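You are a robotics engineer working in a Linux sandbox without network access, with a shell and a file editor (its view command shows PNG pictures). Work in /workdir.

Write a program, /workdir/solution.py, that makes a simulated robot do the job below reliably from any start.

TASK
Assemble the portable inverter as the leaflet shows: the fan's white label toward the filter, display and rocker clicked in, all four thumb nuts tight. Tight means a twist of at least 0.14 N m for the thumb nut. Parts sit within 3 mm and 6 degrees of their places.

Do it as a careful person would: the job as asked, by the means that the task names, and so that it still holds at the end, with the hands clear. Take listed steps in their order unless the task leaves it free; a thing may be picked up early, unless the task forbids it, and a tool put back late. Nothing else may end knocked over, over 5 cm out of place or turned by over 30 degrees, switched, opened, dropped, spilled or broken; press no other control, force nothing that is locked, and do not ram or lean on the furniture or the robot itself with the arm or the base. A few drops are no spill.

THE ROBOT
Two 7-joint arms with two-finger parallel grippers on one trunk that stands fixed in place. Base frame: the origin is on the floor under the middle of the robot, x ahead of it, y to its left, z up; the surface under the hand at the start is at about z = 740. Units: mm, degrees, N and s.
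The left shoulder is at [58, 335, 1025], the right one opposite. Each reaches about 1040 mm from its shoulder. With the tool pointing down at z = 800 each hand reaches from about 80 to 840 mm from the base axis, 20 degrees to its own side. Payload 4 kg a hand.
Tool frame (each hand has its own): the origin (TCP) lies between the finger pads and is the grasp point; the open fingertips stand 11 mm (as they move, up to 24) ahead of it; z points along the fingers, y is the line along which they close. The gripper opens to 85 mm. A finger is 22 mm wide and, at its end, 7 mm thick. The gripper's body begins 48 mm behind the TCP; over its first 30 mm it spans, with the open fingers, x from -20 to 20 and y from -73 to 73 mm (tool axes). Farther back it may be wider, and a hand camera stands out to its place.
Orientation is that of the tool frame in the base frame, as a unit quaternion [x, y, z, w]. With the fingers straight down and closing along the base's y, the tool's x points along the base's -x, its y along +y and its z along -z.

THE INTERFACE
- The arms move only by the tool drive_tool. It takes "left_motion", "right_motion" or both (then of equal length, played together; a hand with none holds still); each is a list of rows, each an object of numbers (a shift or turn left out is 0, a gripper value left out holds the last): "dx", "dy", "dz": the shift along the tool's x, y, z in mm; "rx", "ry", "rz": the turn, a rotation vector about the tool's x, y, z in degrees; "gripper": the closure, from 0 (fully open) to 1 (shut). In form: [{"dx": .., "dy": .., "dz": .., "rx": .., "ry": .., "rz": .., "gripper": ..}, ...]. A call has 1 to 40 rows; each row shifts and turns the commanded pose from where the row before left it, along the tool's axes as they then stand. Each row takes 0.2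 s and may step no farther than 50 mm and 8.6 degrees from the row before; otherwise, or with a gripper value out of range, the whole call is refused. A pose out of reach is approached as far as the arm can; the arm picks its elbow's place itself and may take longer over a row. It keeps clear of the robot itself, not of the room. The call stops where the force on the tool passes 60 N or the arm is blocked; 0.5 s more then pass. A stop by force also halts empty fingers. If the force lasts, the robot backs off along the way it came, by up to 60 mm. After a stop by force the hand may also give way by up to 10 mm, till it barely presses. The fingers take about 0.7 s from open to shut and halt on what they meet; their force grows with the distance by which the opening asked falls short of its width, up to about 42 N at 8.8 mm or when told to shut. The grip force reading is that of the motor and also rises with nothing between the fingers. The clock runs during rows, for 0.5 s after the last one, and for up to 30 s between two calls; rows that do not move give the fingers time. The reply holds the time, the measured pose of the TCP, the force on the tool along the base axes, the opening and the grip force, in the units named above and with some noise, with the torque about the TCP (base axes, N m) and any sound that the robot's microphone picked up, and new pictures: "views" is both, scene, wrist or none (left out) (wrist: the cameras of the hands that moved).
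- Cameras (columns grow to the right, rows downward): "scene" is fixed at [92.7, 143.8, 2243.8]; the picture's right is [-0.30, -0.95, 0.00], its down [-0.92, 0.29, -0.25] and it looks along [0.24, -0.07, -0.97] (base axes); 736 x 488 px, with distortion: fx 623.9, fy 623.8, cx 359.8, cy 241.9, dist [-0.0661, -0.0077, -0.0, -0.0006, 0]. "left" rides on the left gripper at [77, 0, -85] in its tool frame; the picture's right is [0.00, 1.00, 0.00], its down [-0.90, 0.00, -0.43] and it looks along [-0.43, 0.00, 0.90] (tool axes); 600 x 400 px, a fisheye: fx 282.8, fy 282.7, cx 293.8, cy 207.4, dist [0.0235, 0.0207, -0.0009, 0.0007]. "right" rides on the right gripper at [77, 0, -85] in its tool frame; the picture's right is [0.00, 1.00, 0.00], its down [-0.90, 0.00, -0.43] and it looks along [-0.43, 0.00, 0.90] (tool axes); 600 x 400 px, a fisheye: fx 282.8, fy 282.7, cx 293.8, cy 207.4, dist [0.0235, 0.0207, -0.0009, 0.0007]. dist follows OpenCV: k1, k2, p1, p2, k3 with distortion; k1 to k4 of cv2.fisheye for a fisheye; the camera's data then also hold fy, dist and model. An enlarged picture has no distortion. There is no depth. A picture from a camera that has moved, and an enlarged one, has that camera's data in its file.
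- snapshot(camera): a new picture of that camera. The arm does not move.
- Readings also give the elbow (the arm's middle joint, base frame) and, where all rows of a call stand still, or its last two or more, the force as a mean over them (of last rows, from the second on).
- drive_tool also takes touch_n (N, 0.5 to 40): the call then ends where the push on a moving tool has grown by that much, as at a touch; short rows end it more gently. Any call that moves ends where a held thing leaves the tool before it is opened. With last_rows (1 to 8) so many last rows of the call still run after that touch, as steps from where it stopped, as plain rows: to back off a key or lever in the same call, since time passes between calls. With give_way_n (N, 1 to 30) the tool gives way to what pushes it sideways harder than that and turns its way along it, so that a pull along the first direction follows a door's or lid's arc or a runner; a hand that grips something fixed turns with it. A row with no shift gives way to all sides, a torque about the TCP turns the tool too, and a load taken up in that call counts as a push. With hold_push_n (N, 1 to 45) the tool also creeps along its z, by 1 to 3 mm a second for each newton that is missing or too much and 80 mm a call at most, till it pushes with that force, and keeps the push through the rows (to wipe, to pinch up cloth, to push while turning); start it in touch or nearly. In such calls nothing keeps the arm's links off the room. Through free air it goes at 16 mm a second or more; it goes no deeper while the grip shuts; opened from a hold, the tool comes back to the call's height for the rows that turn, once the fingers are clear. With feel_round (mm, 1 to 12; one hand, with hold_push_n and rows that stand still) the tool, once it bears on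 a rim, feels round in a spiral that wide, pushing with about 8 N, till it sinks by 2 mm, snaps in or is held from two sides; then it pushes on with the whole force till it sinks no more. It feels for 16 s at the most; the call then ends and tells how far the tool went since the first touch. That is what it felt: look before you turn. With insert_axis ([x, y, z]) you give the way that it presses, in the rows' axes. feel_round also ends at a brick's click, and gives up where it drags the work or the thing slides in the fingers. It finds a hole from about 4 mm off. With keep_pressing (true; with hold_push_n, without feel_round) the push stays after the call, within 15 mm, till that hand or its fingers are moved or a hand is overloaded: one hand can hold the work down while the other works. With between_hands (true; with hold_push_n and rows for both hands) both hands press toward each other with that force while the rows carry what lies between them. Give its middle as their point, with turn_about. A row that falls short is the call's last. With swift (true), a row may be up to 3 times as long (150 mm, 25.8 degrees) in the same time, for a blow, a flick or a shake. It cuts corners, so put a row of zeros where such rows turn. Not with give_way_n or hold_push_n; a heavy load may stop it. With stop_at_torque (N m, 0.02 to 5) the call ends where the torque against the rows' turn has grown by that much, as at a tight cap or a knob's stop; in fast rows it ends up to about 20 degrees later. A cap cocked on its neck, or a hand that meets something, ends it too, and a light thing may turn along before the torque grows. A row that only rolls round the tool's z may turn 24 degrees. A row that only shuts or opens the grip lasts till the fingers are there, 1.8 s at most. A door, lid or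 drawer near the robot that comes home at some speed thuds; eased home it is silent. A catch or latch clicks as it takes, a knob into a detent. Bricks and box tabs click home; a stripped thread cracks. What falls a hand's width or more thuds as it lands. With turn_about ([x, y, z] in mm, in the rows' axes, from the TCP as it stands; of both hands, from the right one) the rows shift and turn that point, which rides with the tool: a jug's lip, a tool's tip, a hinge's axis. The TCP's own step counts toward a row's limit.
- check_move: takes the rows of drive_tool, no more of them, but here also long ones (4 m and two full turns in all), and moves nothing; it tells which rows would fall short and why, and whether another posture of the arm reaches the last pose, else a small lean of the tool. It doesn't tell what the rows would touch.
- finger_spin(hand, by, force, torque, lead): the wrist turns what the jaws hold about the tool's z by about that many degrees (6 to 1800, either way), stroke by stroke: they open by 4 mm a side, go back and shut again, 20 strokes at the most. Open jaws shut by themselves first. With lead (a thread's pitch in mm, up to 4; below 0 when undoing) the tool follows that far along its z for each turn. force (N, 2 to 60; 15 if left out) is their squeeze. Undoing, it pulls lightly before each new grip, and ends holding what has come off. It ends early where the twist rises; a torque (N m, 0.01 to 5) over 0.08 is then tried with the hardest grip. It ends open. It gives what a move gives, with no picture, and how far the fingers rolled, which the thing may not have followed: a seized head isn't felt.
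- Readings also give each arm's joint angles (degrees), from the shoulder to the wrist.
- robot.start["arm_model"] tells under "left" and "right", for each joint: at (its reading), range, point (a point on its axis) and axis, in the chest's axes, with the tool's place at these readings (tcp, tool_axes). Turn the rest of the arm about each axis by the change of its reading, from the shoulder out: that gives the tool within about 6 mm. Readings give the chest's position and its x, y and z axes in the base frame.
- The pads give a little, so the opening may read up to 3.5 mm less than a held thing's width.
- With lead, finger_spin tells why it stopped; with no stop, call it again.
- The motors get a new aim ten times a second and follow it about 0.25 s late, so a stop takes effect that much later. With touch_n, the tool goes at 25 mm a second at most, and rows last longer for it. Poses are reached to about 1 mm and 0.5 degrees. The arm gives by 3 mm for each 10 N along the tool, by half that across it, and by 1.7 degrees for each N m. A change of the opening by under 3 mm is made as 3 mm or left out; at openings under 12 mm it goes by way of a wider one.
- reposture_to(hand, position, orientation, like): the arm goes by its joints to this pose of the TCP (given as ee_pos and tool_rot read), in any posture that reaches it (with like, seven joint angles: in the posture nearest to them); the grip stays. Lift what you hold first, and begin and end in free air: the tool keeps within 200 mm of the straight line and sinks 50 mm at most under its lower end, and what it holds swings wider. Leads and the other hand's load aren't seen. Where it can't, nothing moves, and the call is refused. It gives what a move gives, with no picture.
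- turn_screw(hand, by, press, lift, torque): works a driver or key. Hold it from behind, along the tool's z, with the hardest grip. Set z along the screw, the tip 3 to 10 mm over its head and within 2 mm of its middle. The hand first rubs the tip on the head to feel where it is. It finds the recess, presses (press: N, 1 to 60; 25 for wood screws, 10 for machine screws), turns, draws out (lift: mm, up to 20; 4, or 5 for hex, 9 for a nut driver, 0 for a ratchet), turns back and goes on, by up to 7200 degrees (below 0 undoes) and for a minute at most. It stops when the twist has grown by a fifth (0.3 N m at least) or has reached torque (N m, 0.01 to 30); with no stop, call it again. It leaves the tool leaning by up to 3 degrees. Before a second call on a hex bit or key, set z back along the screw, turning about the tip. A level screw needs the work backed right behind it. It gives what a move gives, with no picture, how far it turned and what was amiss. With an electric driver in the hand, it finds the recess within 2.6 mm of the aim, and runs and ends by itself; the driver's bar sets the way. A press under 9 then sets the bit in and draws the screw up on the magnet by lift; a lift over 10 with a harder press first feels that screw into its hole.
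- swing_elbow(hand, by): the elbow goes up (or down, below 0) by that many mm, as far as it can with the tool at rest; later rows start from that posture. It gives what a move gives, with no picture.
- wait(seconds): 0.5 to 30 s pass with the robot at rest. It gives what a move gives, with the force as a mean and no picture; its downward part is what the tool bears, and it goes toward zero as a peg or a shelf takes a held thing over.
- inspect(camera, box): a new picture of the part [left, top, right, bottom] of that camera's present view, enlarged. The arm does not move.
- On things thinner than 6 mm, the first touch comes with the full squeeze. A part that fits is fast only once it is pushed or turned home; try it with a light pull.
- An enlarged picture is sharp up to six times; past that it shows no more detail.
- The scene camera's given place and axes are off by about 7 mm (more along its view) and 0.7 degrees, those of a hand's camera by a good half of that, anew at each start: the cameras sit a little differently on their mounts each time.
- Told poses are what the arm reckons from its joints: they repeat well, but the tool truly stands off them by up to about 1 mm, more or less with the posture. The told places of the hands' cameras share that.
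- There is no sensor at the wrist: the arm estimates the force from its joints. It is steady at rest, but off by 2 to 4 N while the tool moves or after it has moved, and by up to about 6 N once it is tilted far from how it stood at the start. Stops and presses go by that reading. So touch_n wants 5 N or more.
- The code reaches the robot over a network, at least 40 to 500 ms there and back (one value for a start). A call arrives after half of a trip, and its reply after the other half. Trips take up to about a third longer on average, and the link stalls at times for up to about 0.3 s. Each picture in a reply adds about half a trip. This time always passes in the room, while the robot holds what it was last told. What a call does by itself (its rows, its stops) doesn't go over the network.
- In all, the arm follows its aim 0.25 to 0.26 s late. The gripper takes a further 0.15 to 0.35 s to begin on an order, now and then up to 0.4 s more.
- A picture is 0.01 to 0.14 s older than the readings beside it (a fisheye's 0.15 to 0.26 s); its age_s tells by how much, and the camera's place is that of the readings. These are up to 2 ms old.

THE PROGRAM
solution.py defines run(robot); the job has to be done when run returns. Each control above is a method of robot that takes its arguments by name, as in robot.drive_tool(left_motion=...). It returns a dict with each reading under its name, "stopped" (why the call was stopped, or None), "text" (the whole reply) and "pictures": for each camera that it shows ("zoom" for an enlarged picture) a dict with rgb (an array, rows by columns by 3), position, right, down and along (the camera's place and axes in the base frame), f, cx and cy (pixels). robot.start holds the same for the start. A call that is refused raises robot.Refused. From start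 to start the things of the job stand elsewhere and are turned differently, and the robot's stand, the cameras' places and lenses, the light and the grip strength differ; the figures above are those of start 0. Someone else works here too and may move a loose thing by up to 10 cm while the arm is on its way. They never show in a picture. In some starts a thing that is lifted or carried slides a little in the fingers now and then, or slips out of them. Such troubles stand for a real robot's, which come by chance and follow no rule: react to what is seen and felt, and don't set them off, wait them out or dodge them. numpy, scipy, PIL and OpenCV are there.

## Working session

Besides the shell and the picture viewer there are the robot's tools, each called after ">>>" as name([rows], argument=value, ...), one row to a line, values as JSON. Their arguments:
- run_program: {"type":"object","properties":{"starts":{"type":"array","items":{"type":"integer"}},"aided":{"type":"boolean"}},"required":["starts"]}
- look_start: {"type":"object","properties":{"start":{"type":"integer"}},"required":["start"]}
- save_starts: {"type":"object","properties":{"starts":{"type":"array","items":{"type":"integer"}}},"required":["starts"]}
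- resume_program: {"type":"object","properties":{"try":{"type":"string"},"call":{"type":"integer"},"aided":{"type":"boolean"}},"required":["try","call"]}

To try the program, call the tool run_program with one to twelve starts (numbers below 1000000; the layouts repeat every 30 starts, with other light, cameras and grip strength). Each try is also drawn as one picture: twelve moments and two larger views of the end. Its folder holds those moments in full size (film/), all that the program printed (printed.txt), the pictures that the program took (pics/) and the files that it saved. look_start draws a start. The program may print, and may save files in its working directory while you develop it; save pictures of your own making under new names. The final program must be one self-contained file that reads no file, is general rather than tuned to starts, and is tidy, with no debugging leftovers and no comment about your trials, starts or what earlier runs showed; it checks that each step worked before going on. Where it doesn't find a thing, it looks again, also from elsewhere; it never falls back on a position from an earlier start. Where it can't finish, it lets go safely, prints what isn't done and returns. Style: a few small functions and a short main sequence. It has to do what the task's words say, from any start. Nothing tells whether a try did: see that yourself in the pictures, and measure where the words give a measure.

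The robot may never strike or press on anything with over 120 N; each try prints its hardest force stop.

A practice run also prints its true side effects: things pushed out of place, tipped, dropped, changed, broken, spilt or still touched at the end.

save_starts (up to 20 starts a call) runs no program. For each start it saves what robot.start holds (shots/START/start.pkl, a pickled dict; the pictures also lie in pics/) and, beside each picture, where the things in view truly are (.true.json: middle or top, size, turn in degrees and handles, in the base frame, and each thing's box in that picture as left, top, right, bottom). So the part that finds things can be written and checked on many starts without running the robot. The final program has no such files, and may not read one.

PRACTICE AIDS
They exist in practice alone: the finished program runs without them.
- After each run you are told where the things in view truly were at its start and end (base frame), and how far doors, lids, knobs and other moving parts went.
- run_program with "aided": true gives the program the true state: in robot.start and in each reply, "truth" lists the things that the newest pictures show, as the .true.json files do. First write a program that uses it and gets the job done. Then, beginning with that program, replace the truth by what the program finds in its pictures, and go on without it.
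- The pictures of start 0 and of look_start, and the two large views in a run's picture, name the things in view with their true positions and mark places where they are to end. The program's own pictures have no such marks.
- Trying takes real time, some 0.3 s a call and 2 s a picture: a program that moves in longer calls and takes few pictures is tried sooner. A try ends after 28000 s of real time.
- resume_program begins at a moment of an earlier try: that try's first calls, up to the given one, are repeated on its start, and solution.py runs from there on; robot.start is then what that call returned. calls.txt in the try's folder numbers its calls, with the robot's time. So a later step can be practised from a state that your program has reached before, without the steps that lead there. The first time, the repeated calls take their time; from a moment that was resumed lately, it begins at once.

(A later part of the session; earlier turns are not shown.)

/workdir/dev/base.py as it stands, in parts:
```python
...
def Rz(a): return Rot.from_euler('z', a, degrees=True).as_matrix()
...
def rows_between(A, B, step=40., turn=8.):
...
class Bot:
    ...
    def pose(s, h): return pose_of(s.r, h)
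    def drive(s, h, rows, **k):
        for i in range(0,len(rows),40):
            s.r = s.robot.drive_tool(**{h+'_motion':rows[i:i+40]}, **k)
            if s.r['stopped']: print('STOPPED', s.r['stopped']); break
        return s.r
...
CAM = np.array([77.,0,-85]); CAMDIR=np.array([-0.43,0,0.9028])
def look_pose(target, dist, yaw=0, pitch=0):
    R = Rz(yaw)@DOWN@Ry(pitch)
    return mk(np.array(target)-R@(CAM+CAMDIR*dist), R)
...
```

>>> run_program(starts=[3], aided=true)

```text
start 3: the program ran to its end; ended at 4 s after 12 calls; force stops 0; side effects: none; picture: runs/003_start3/film.png
truly, at the start (base frame, mm): inverter chassis middle [529.0, -59.0, 786.0], turned -69.0 degrees; board rail middle [376.0, -56.0, 749.0], turned -81.0 degrees; board rail middle [291.0, -14.0, 749.0], turned 97.0 degrees; tested circuit board middle [359.0, 150.0, 764.0], turned 92.0 degrees; case fan middle [364.0, -260.0, 770.0], turned -94.0 degrees; air filter middle [489.0, -314.0, 777.0], turned -79.0 degrees; louvred end plate middle [536.0, -405.0, 755.0], turned -79.0 degrees; outlet end plate middle [479.0, -264.0, 785.0], turned -79.0 degrees; inverter cover middle [546.0, 313.0, 795.0], turned -99.0 degrees; thumb nut middle [477.0, -503.0, 746.0], turned -18.0 degrees; thumb nut middle [709.0, -304.0, 746.0], turned 176.0 degrees; thumb nut middle [277.0, -151.0, 746.0], turned -24.0 degrees; thumb nut middle [371.0, -388.0, 746.0], turned 134.0 degrees; display module middle [333.0, -199.0, 749.0], turned 10.0 degrees; power rocker middle [354.0, -519.0, 751.0], turned -155.0 degrees; plate stand middle [489.0, -314.0, 758.0], turned -79.0 degrees
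truly, at the end (base frame, mm): inverter chassis middle [529.0, -59.0, 786.0], turned -69.0 degrees; board rail middle [376.0, -56.0, 749.0], turned -81.0 degrees; board rail middle [291.0, -14.0, 749.0], turned 97.0 degrees; tested circuit board middle [359.0, 150.0, 764.0], turned 92.0 degrees; case fan middle [364.0, -260.0, 770.0], turned -94.0 degrees; air filter middle [489.0, -314.0, 777.0], turned -79.0 degrees; louvred end plate middle [536.0, -405.0, 755.0], turned -79.0 degrees; outlet end plate middle [479.0, -264.0, 785.0], turned -79.0 degrees; inverter cover middle [546.0, 313.0, 795.0], turned -99.0 degrees; thumb nut middle [477.0, -503.0, 746.0], turned -18.0 degrees; thumb nut middle [709.0, -304.0, 746.0], turned 176.0 degrees; thumb nut middle [277.0, -151.0, 746.0], turned -24.0 degrees; thumb nut middle [371.0, -388.0, 746.0], turned 134.0 degrees; display module middle [333.0, -199.0, 749.0], turned 10.0 degrees; power rocker middle [354.0, -519.0, 751.0], turned -155.0 degrees; inverter leaflet middle [789.0, 1.0, 873.0], turned -92.0 degrees
751.0], 'size': [25.0, 32.0, 22.0], 'yaw': -155.0, 'tilt': 0, 'foot_top_z': [740.0, 761.0]}, {'name': 'plate stand', 'centre': [489.0, -314.0, 758.0], 'size': [160.0, 112.0, 37.0], 'yaw': -79.0, 'tilt': 0, 'foot_top_z': [740.0, 777.0]}]
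{'position': array([ 182.5, -113.5, 1867.7]), 'right': array([ 0.2679, -0.9634,  0.    ]), 'down': array([-0.9263, -0.2576, -0.2751]), 'along': array([ 0.265 ,  0.0737, -0.9614]), 'f': 1594.9, 'cx': 236.4, 'cy': 629.5, 'age_s': 0.029} (486, 736, 3)
2.56 times; it has an f, cx and cy of its own
[[-9.06307787e-01  0.00000000e+00  4.22618262e-01  5.91195054e+02]
 [ 0.00000000e+00  1.00000000e+00  0.00000000e+00  3.00000000e+01]
 [-4.22618262e-01  0.00000000e+00 -9.06307787e-01  1.02554675e+03]
 [ 0.00000000e+00  0.00000000e+00  0.00000000e+00  1.00000000e+00]]
time_s: 1.9
left_ee_pos: [591.7, 30.1, 1025.9]
left_tool_rot: [0.001, 0.977, 0.001, 0.215]
left_contact_force: [-1.3, 1.0, 0.8]
left_moment: [-0.22, -0.27, -0.01]
left_opening: 85.3
left_grasp_force: 0.1
left_joint angles: [45.8, 28.5, 15.1, 78.3, 8.0, 53.5, 142.8]
left_elbow: [204.8, 189.0, 1394.2]
right_ee_pos: [498.9, -561.0, 1052.4]
right_tool_rot: [0.0, 1.0, 0.0, 0.0]
right_contact_force: [-0.4, 0.4, 0.5]
right_moment: [-0.07, -0.06, 0.01]
right_opening: 85.3
right_grasp_force: 0.0
right_joint angles: [-3.4, 29.2, 42.4, 72.7, -19.2, 85.2, -136.4]
right_elbow: [267.9, -349.1, 1389.9]
left joints allow a turn about the tool's z of: [50.0, -360.0]
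chest position: [0.1, 0.0, 1024.6]
chest axes: [[1.0, 0.0, 0.0001], [0.0, 1.0, 0.0], [-0.0001, 0.0, 1.0]]
dict_keys(['stopped', 'text', 'time_s', 'left_ee_pos', 'left_tool_rot', 'left_contact_force', 'left_moment', 'left_opening', 'left_grasp_force', 'left_joint angles', 'left_elbow', 'right_ee_pos', 'right_tool_rot', 'right_contact_force', 'right_moment', 'right_opening', 'right_grasp_force', 'right_joint angles', 'right_elbow', "left joints allow a turn about the tool's z of", 'chest position', 'chest axes', 'truth', 'pictures'])
{'position': array([ 486.2,   30.2, 1070.3]), 'right': array([6.0e-04, 1.0e+00, 2.7e-03]), 'down': array([ 0.6384, -0.0025,  0.7697]), 'along': array([ 0.7697,  0.0012, -0.6384]), 'f': 319.3, 'cx': 286.8, 'cy': 313.4, 'age_s': 0.178} (600, 600, 3)
{'position': array([ 485.7,   29.9, 1070.6]), 'right': array([0.001 , 1.    , 0.0016]), 'down': array([ 0.6377, -0.0018,  0.7703]), 'along': array([ 7.703e-01,  2.000e-04, -6.377e-01]), 'f': 929.4, 'cx': -120.6, 'cy': -62.7, 'age_s': 0.179} (600, 600, 3)
```

```bash
cd /workdir; ls runs/003_start3 runs/003_start3/*/; head -c 400 runs/003_start3/printed.txt; cat runs/003_start3/calls.txt
```

```text
runs/003_start3:
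calls.txt
film
film.png
pics
printed.txt
solution.py

runs/003_start3/film/:
00_0s.png
01_0s.png
02_0s.png
03_2s.png
04_2s.png
05_2s.png
06_2s.png
07_2s.png
08_2s.png
09_4s.png
10_4s.png
11_4s.png

runs/003_start3/pics/:
000_left.json
000_left.png
000_right.json
000_right.png
000_scene.json
000_scene.png
001_zoom.json
001_zoom.png
002_left.json
002_left.png
002_scene.json
002_scene.png
003_zoom.json
003_zoom.png
004_zoom.json
004_zoom.png
005_zoom.json
005_zoom.png
006_zoom.json
006_zoom.png
007_zoom.json
007_zoom.png
008_zoom.json
008_zoom.png
009_zoom.json
009_zoom.png
010_zoom.json
010_zoom.png
011_zoom.json
011_zoom.png
012_zoom.json
012_zoom.png
/workdir/runs/003_start3 ['.link', 'solution.py', 'printed.txt', 'pics']
[{'name': 'inverter chassis', 'centre': [529.0, -59.0, 786.0], 'size': [262.0, 112.0, 92.0], 'yaw': -69.0, 'tilt': 0, 'foot_top_z': [740.0, 832.0]}, {'name': 'board rail', 'centre': [376.0, -56.0, 749.0], 'size': [176.0, 16.0, 18.0], 'yaw': -81.0, 'tilt': 0, 'foot_top_z': [740.0, 758.0]}, {'name': 'board rail', 'centre': [2911 0.1 s inspect
2 1.9 s drive_tool
3 2.1 s inspect
4 2.2 s inspect
5 2.4 s inspect
6 2.6 s inspect
7 2.8 s inspect
8 2.9 s inspect
9 3.0 s inspect
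10 3.2 s inspect
11 3.3 s inspect
12 3.5 s inspect
```

View /workdir/runs/003_start3/film.png

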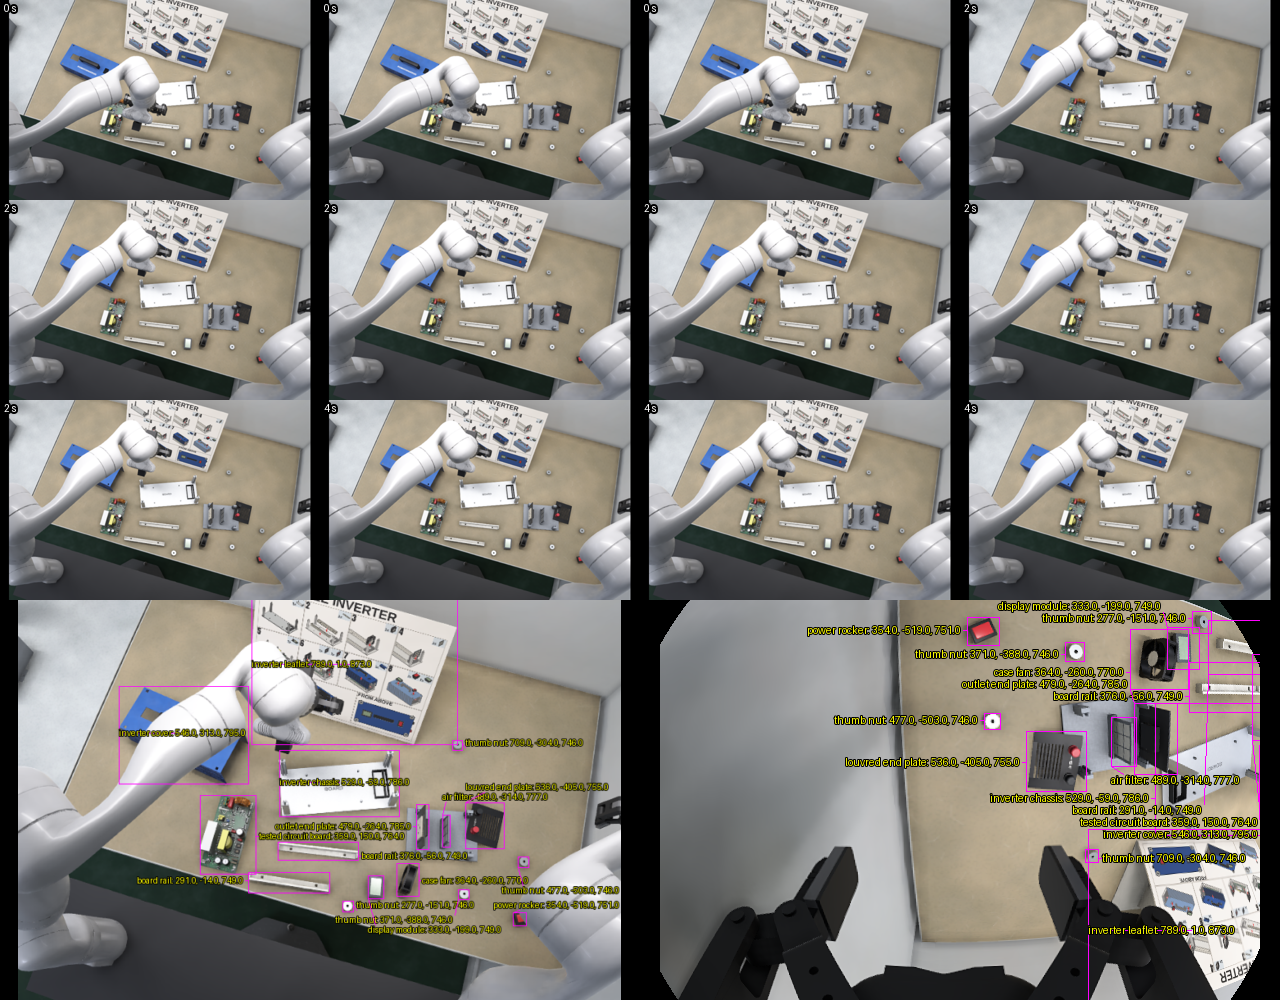

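```bash
cd /workdir; python3 -c "
import cv2,numpy as np
d='runs/003_start3/pics/'
ims=[cv2.imread(d+f'{i:03d}_zoom.png') for i in range(4,13)]
m=np.hstack([np.vstack(ims[i:i+3]) for i in (0,3,6)])
cv2.imwrite('/tmp/a.png',m[::-1,::-1])
"
```

```text
(no output)
```

View /tmp/a.png

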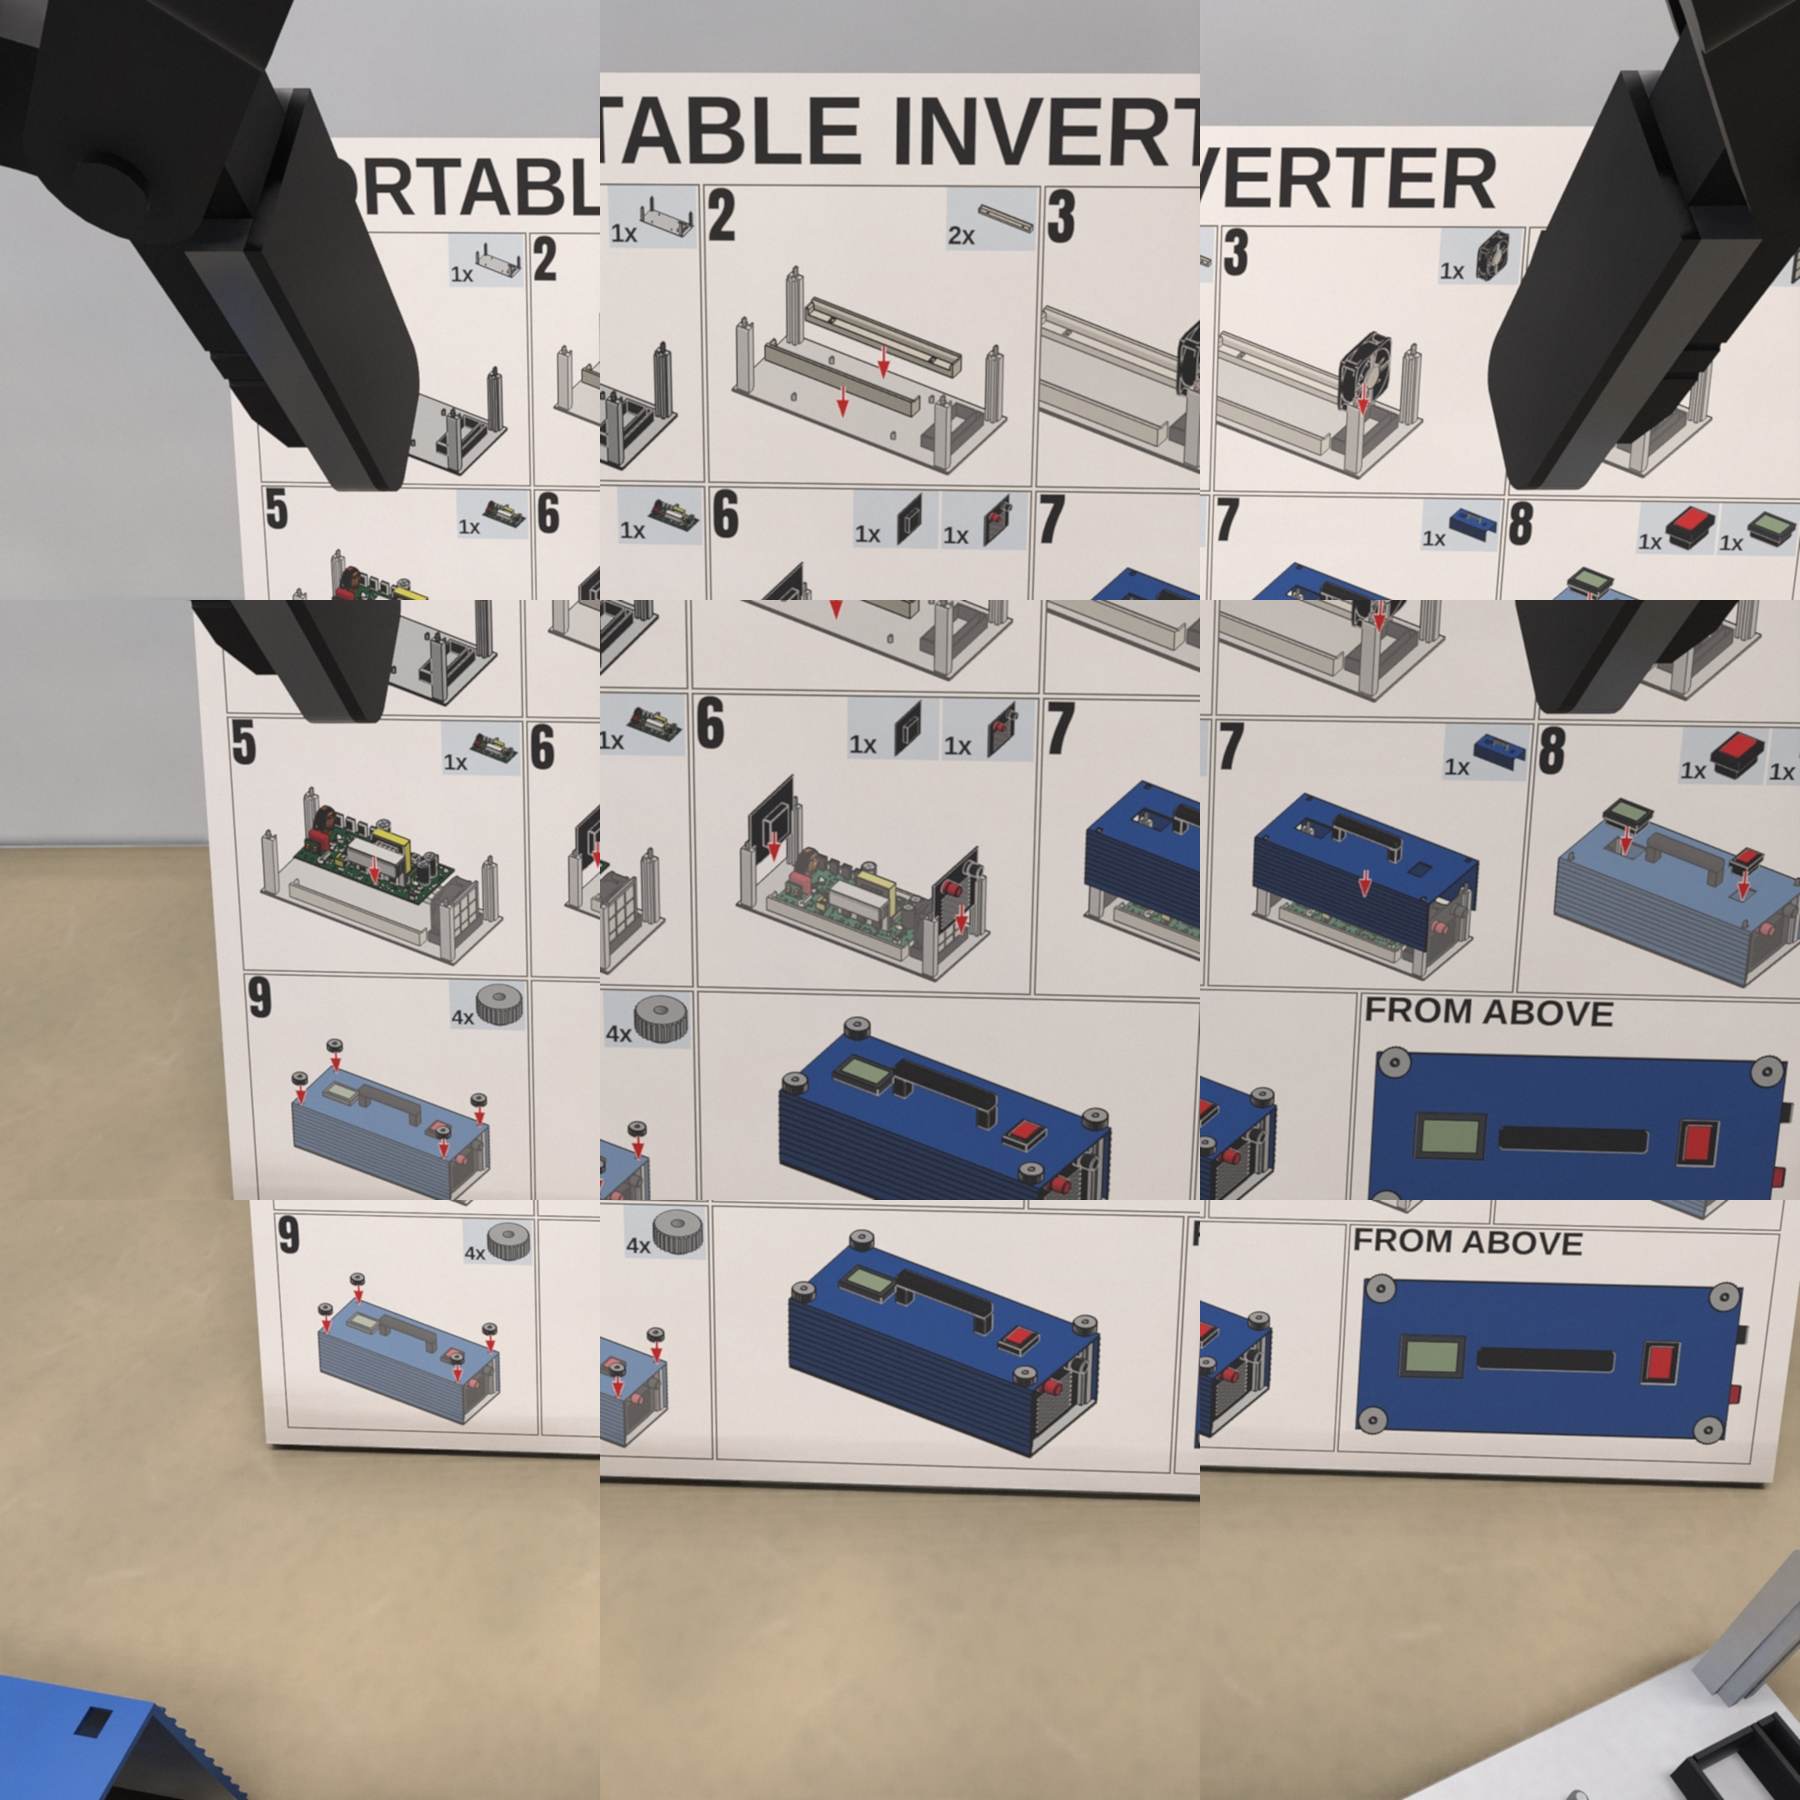

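```bash
cd /workdir; cat >> dev/base.py <<'E'
def fish_project(pic, P):
    P=np.atleast_2d(P)-pic['position']
    c=np.stack([P@pic['right'],P@pic['down'],P@pic['along']],1)
    r=np.hypot(c[:,0],c[:,1])+1e-9; th=np.arctan2(r,c[:,2]); k=pic['dist']
    d=th*(1+k[0]*th**2+k[1]*th**4+k[2]*th**6+k[3]*th**8)
    return np.stack([pic['cx']+pic['f']*d*c[:,0]/r, pic['cy']+pic['fy']*d*c[:,1]/r],1)
def cam_now(b,h):
    p=b.robot.start['pictures'][h] if h in b.robot.start['pictures'] else None
    T=b.pose(h); R=T[:3,:3]
    return dict(position=T[:3,3]+R@CAM,right=R@[0,1,0],down=R@[-0.9028,0,-0.43],along=R@CAMDIR,f=282.8,fy=282.7,cx=293.8,cy=207.4,dist=[0.0235,0.0207,-0.0009,0.0007])
LOG=[]
def zoom(b,h,P,radius,tag=''):
    c=cam_now(b,h); u=fish_project(c,P)[0]; d=np.linalg.norm(np.array(P)-c['position'])
    w=282.8*np.arctan(radius/d)
    box=[max(0,u[0]-w),max(0,u[1]-w),min(600,u[0]+w),min(400,u[1]+w)]
    r=b.robot.inspect(camera=h,box=[int(x) for x in box])
    p=r['pictures']['zoom']; p['tag']=tag; p['hand']=h; p['tool']=b.pose(h); p['box']=box; p['truth']=r.get('truth'); p['opening']=b.r[h+'_opening']
    LOG.append(p); pickle.dump(LOG,open('log.pkl','wb'))
    return p
E
cat > dev/e1.py <<'E'
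def run(robot):
    b=Bot(robot)
    still=[{}]*2
    def go(h,T):
        b.drive(h,rows_between(b.pose(h),T)+[{'dx':0}]*2)
        print(h,np.round(b.pose(h)[:3,3]-T[:3,3],1),b.r[h+'_joint angles'])
    for y in (130,-110):
        go('left',look_pose([770,y,890],260,0,-25))
        for yy in (y+35,y-60):
            zoom(b,'left',[815,yy,935],60,'leaf')
            zoom(b,'left',[770,yy,865],60,'leaf')
    go('left',look_pose([529,-59,760],330,0,0))
    ch=np.array([529,-59,740.]); Rc=Rz(-69)
    for yaw,pitch in ((21,25),(21,-15),(-69,0),(111,0)):
        go('left',look_pose(ch+[0,0,30],290,yaw,pitch))
        zoom(b,'left',ch+[0,0,30],170,'chassis')
        zoom(b,'left',ch+Rc@[105,0,40],75,'chassis+')
        zoom(b,'left',ch+Rc@[-105,0,40],75,'chassis-')
    for name,P,rad,d in (('rail',[376,-56,749],100,240),('board',[359,150,755],100,250),('cover',[546,313,800],160,310)):
        for yaw,pitch in ((90,0),(0,25),(0,-10)):
            go('left',look_pose(P,d,yaw,pitch))
            zoom(b,'left',P,rad,name)
            if name=='rail': zoom(b,'left',np.array(P)+Rz(-81)@[60,0,0],40,name)
    for name,P,rad,d in (('stand',[489,-314,775],90,250),('louv',[536,-405,755],65,240),('fan',[364,-260,770],50,220),('display',[333,-199,749],40,230),('nut',[371,-388,746],30,200),('rocker',[354,-519,751],30,200)):
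        for yaw,pitch in ((0,25),(70,-15),(-70,-15)):
            go('right',look_pose(P,d+(40 if pitch<0 else 0),yaw,pitch))
            zoom(b,'right',P,rad,name)
E
cat dev/base.py dev/e1.py > solution.py
```

```text
(no output)
```

>>> run_program(starts=[3], aided=true)

```text
start 3: the program ran to its end; ended at 115 s after 84 calls; force stops 1, the hardest at 60 N; side effects: none; picture: runs/004_start3/film.png
truly, at the start (base frame, mm): inverter chassis middle [529.0, -59.0, 786.0], turned -69.0 degrees; board rail middle [376.0, -56.0, 749.0], turned -81.0 degrees; board rail middle [291.0, -14.0, 749.0], turned 97.0 degrees; tested circuit board middle [359.0, 150.0, 764.0], turned 92.0 degrees; case fan middle [364.0, -260.0, 770.0], turned -94.0 degrees; air filter middle [489.0, -314.0, 777.0], turned -79.0 degrees; louvred end plate middle [536.0, -405.0, 755.0], turned -79.0 degrees; outlet end plate middle [479.0, -264.0, 785.0], turned -79.0 degrees; inverter cover middle [546.0, 313.0, 795.0], turned -99.0 degrees; thumb nut middle [477.0, -503.0, 746.0], turned -18.0 degrees; thumb nut middle [709.0, -304.0, 746.0], turned 176.0 degrees; thumb nut middle [277.0, -151.0, 746.0], turned -24.0 degrees; thumb nut middle [371.0, -388.0, 746.0], turned 134.0 degrees; display module middle [333.0, -199.0, 749.0], turned 10.0 degrees; power rocker middle [354.0, -519.0, 751.0], turned -155.0 degrees; plate stand middle [489.0, -314.0, 758.0], turned -79.0 degrees
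truly, at the end (base frame, mm): inverter chassis middle [529.0, -59.0, 786.0], turned -69.0 degrees; board rail middle [376.0, -56.0, 749.0], turned -81.0 degrees; board rail middle [291.0, -14.0, 749.0], turned 97.0 degrees; tested circuit board middle [359.0, 150.0, 764.0], turned 92.0 degrees; case fan middle [364.0, -260.0, 770.0], turned -94.0 degrees; air filter middle [489.0, -314.0, 777.0], turned -79.0 degrees; louvred end plate middle [536.0, -405.0, 755.0], turned -79.0 degrees; outlet end plate middle [479.0, -264.0, 785.0], turned -79.0 degrees; inverter cover middle [546.0, 313.0, 795.0], turned -99.0 degrees; thumb nut middle [477.0, -503.0, 746.0], turned -18.0 degrees; thumb nut middle [709.0, -304.0, 746.0], turned 176.0 degrees; thumb nut middle [277.0, -151.0, 746.0], turned -24.0 degrees; thumb nut middle [371.0, -388.0, 746.0], turned 134.0 degrees; display module middle [333.0, -199.0, 749.0], turned 10.0 degrees; power rocker middle [354.0, -519.0, 751.0], turned -155.0 degrees; plate stand middle [489.0, -314.0, 758.0], turned -79.0 degrees
 [-0.4  0.5  0. ] [30.4, 32.0, 13.9, 75.3, 1.5, 49.8, 159.3]
left [ 0.7 -0.5  0.1] [46.0, 54.0, 15.1, 32.8, 3.4, 74.2, 140.4]
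left [-0.1  0.7  1.2] [48.5, 37.2, 9.3, 67.1, -5.9, 76.0, 140.4]
left [-0.1 -0.4 -0.4] [28.2, 70.4, 3.8, 7.6, -24.6, 117.6, 124.2]
left [ 0.6 -0.6 -0. ] [65.8, 38.9, 18.7, 76.0, 3.1, 62.4, 105.9]
left [ 0.3  0.1 -0.1] [8.5, 62.3, -82.3, 66.2, 62.1, 94.6, 175.4]
left [-34.   85.4   0.1] [12.5, 79.7, -115.6, 66.0, 90.9, 117.3, 175.1]
left [0.5 1.5 0.2] [17.7, 61.7, -77.3, 84.0, 60.4, 81.9, -6.2]
left [-0.2  0.  -0.1] [13.6, 79.9, -94.5, 61.1, 57.9, 104.0, 99.5]
left [ 0.1 -0.9  0.2] [18.7, 65.0, -87.9, 100.9, 74.6, 88.1, 61.6]
left [-0.5  0.   0.4] [-14.1, 53.7, -88.6, 113.1, 56.6, 75.7, -4.5]
left [-0.6  0.2  0.2] [-15.7, 75.7, -96.5, 90.1, 50.8, 101.8, 100.3]
left [ 0.3 -0.5  0.1] [-13.2, 55.1, -100.4, 130.9, 65.9, 79.4, 61.4]
left [0.1 0.1 0. ] [-28.4, 53.0, -85.3, 78.8, 53.0, 93.2, 40.2]
left [ 0.3 -0.2 -0. ] [-8.7, 56.5, -37.8, 36.3, 24.4, 117.3, 165.4]
left [-0.   0.4  0.3] [-46.7, 20.4, -64.3, 107.9, 25.6, 55.9, 152.3]
right [ 0.3  0.3 -0.4] [19.0, 49.3, 37.2, 67.7, -21.5, 95.9, -163.7]
right [ 0.2 -0.6  0.4] [-13.4, 20.0, 11.1, 107.0, -23.0, 56.3, -72.8]
right [ -0.9 -19.2  -0.1] [59.1, 89.5, 136.5, 110.8, -70.5, 117.4, -175.3]
right [-0.6 -0.8 -0.1] [16.5, 68.6, 73.7, 55.1, -48.3, 110.1, -142.0]
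right [ 0.4  0.3 -0. ] [5.9, 41.5, 58.3, 94.6, -49.4, 76.4, -44.1]
right [-1.7 -9.1 -0.1] [44.5, 93.0, 133.6, 107.7, -79.4, 117.3, -175.2]
right [ 0.5 -0.7  0.5] [51.0, 64.7, 87.6, 98.9, -47.1, 101.9, -133.2]
right [-0.6  0.5  0.1] [51.3, 22.9, 87.6, 133.4, -44.6, 59.4, -44.6]
right [  0.5 -13.6   0.3] [74.7, 93.2, 142.1, 125.7, -57.3, 117.4, -175.6]
right [0.3 0.8 0.6] [61.0, 65.2, 88.4, 103.4, -50.1, 102.0, -138.5]
right [-0.6 -0.1 -0.2] [69.3, 23.8, 97.2, 141.0, -48.2, 56.2, -48.3]
right [  0.1 -27.2   0.1] [86.5, 94.8, 141.4, 127.5, -58.5, 117.5, -175.5]
right [ 0.5 -0.3  1.4] [35.3, 73.6, 90.6, 100.3, -51.2, 98.2, -113.9]
right [0.5 0.7 0.7] [17.8, 39.6, 79.6, 126.9, -54.3, 70.1, -16.6]
right [-0.5 -0.4  0.2] [66.7, 76.2, 119.0, 135.1, -60.9, 84.6, -175.2]
right [-0.5 -0.3 -0.2] [17.2, 66.0, 80.0, 96.2, -42.5, 86.1, -108.7]
STOPPED stopped in row 9 (right hand): the force on the tool passed its limit at 60 N (the readings are from after the stop); the commanded pose is now the measured one
right [ 17.   18.8 -10.1] [4.5, 41.9, 69.1, 113.1, -43.9, 64.6, -47.3]
right [-0.4 -0.3 -0.1] [44.9, 59.7, 109.3, 137.5, -62.3, 66.2, -153.2]
```

```bash
cd /workdir; cat > dev/mont.py <<'E'
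import sys,pickle,cv2,numpy as np
def mont(ims,n=3,out='/tmp/a.png',size=None):
    if size: ims=[cv2.resize(i,size,interpolation=cv2.INTER_AREA) for i in ims]
    h=max(i.shape[0] for i in ims); w=max(i.shape[1] for i in ims)
    ims=[np.pad(i,((0,h-i.shape[0]),(0,w-i.shape[1]),(0,0))) for i in ims]
    while len(ims)%n: ims.append(ims[0]*0)
    cv2.imwrite(out,np.vstack([np.hstack(ims[i:i+n]) for i in range(0,len(ims),n)]))
if __name__=='__main__':
    L=pickle.load(open(sys.argv[1]+'/log.pkl','rb'))
    g=float(sys.argv[4]) if len(sys.argv)>4 else 1
    ims=[]
    for i,p in enumerate(L):
        if any(p['tag'].startswith(t) for t in sys.argv[2].split(',')):
            im=np.ascontiguousarray((255*(p['rgb'][::-1,::-1,::-1]/255.)**g).astype(np.uint8)); cv2.putText(im,f"{i} f={p['f']:.0f}",(5,20),0,0.6,(0,0,255),2); ims.append(im)
    mont(ims,3,sys.argv[3])
E
python3 dev/mont.py runs/004_start3 leaf /tmp/a.png; python3 dev/mont.py runs/004_start3 chassis /tmp/b.png
```

```text
(no output)
```

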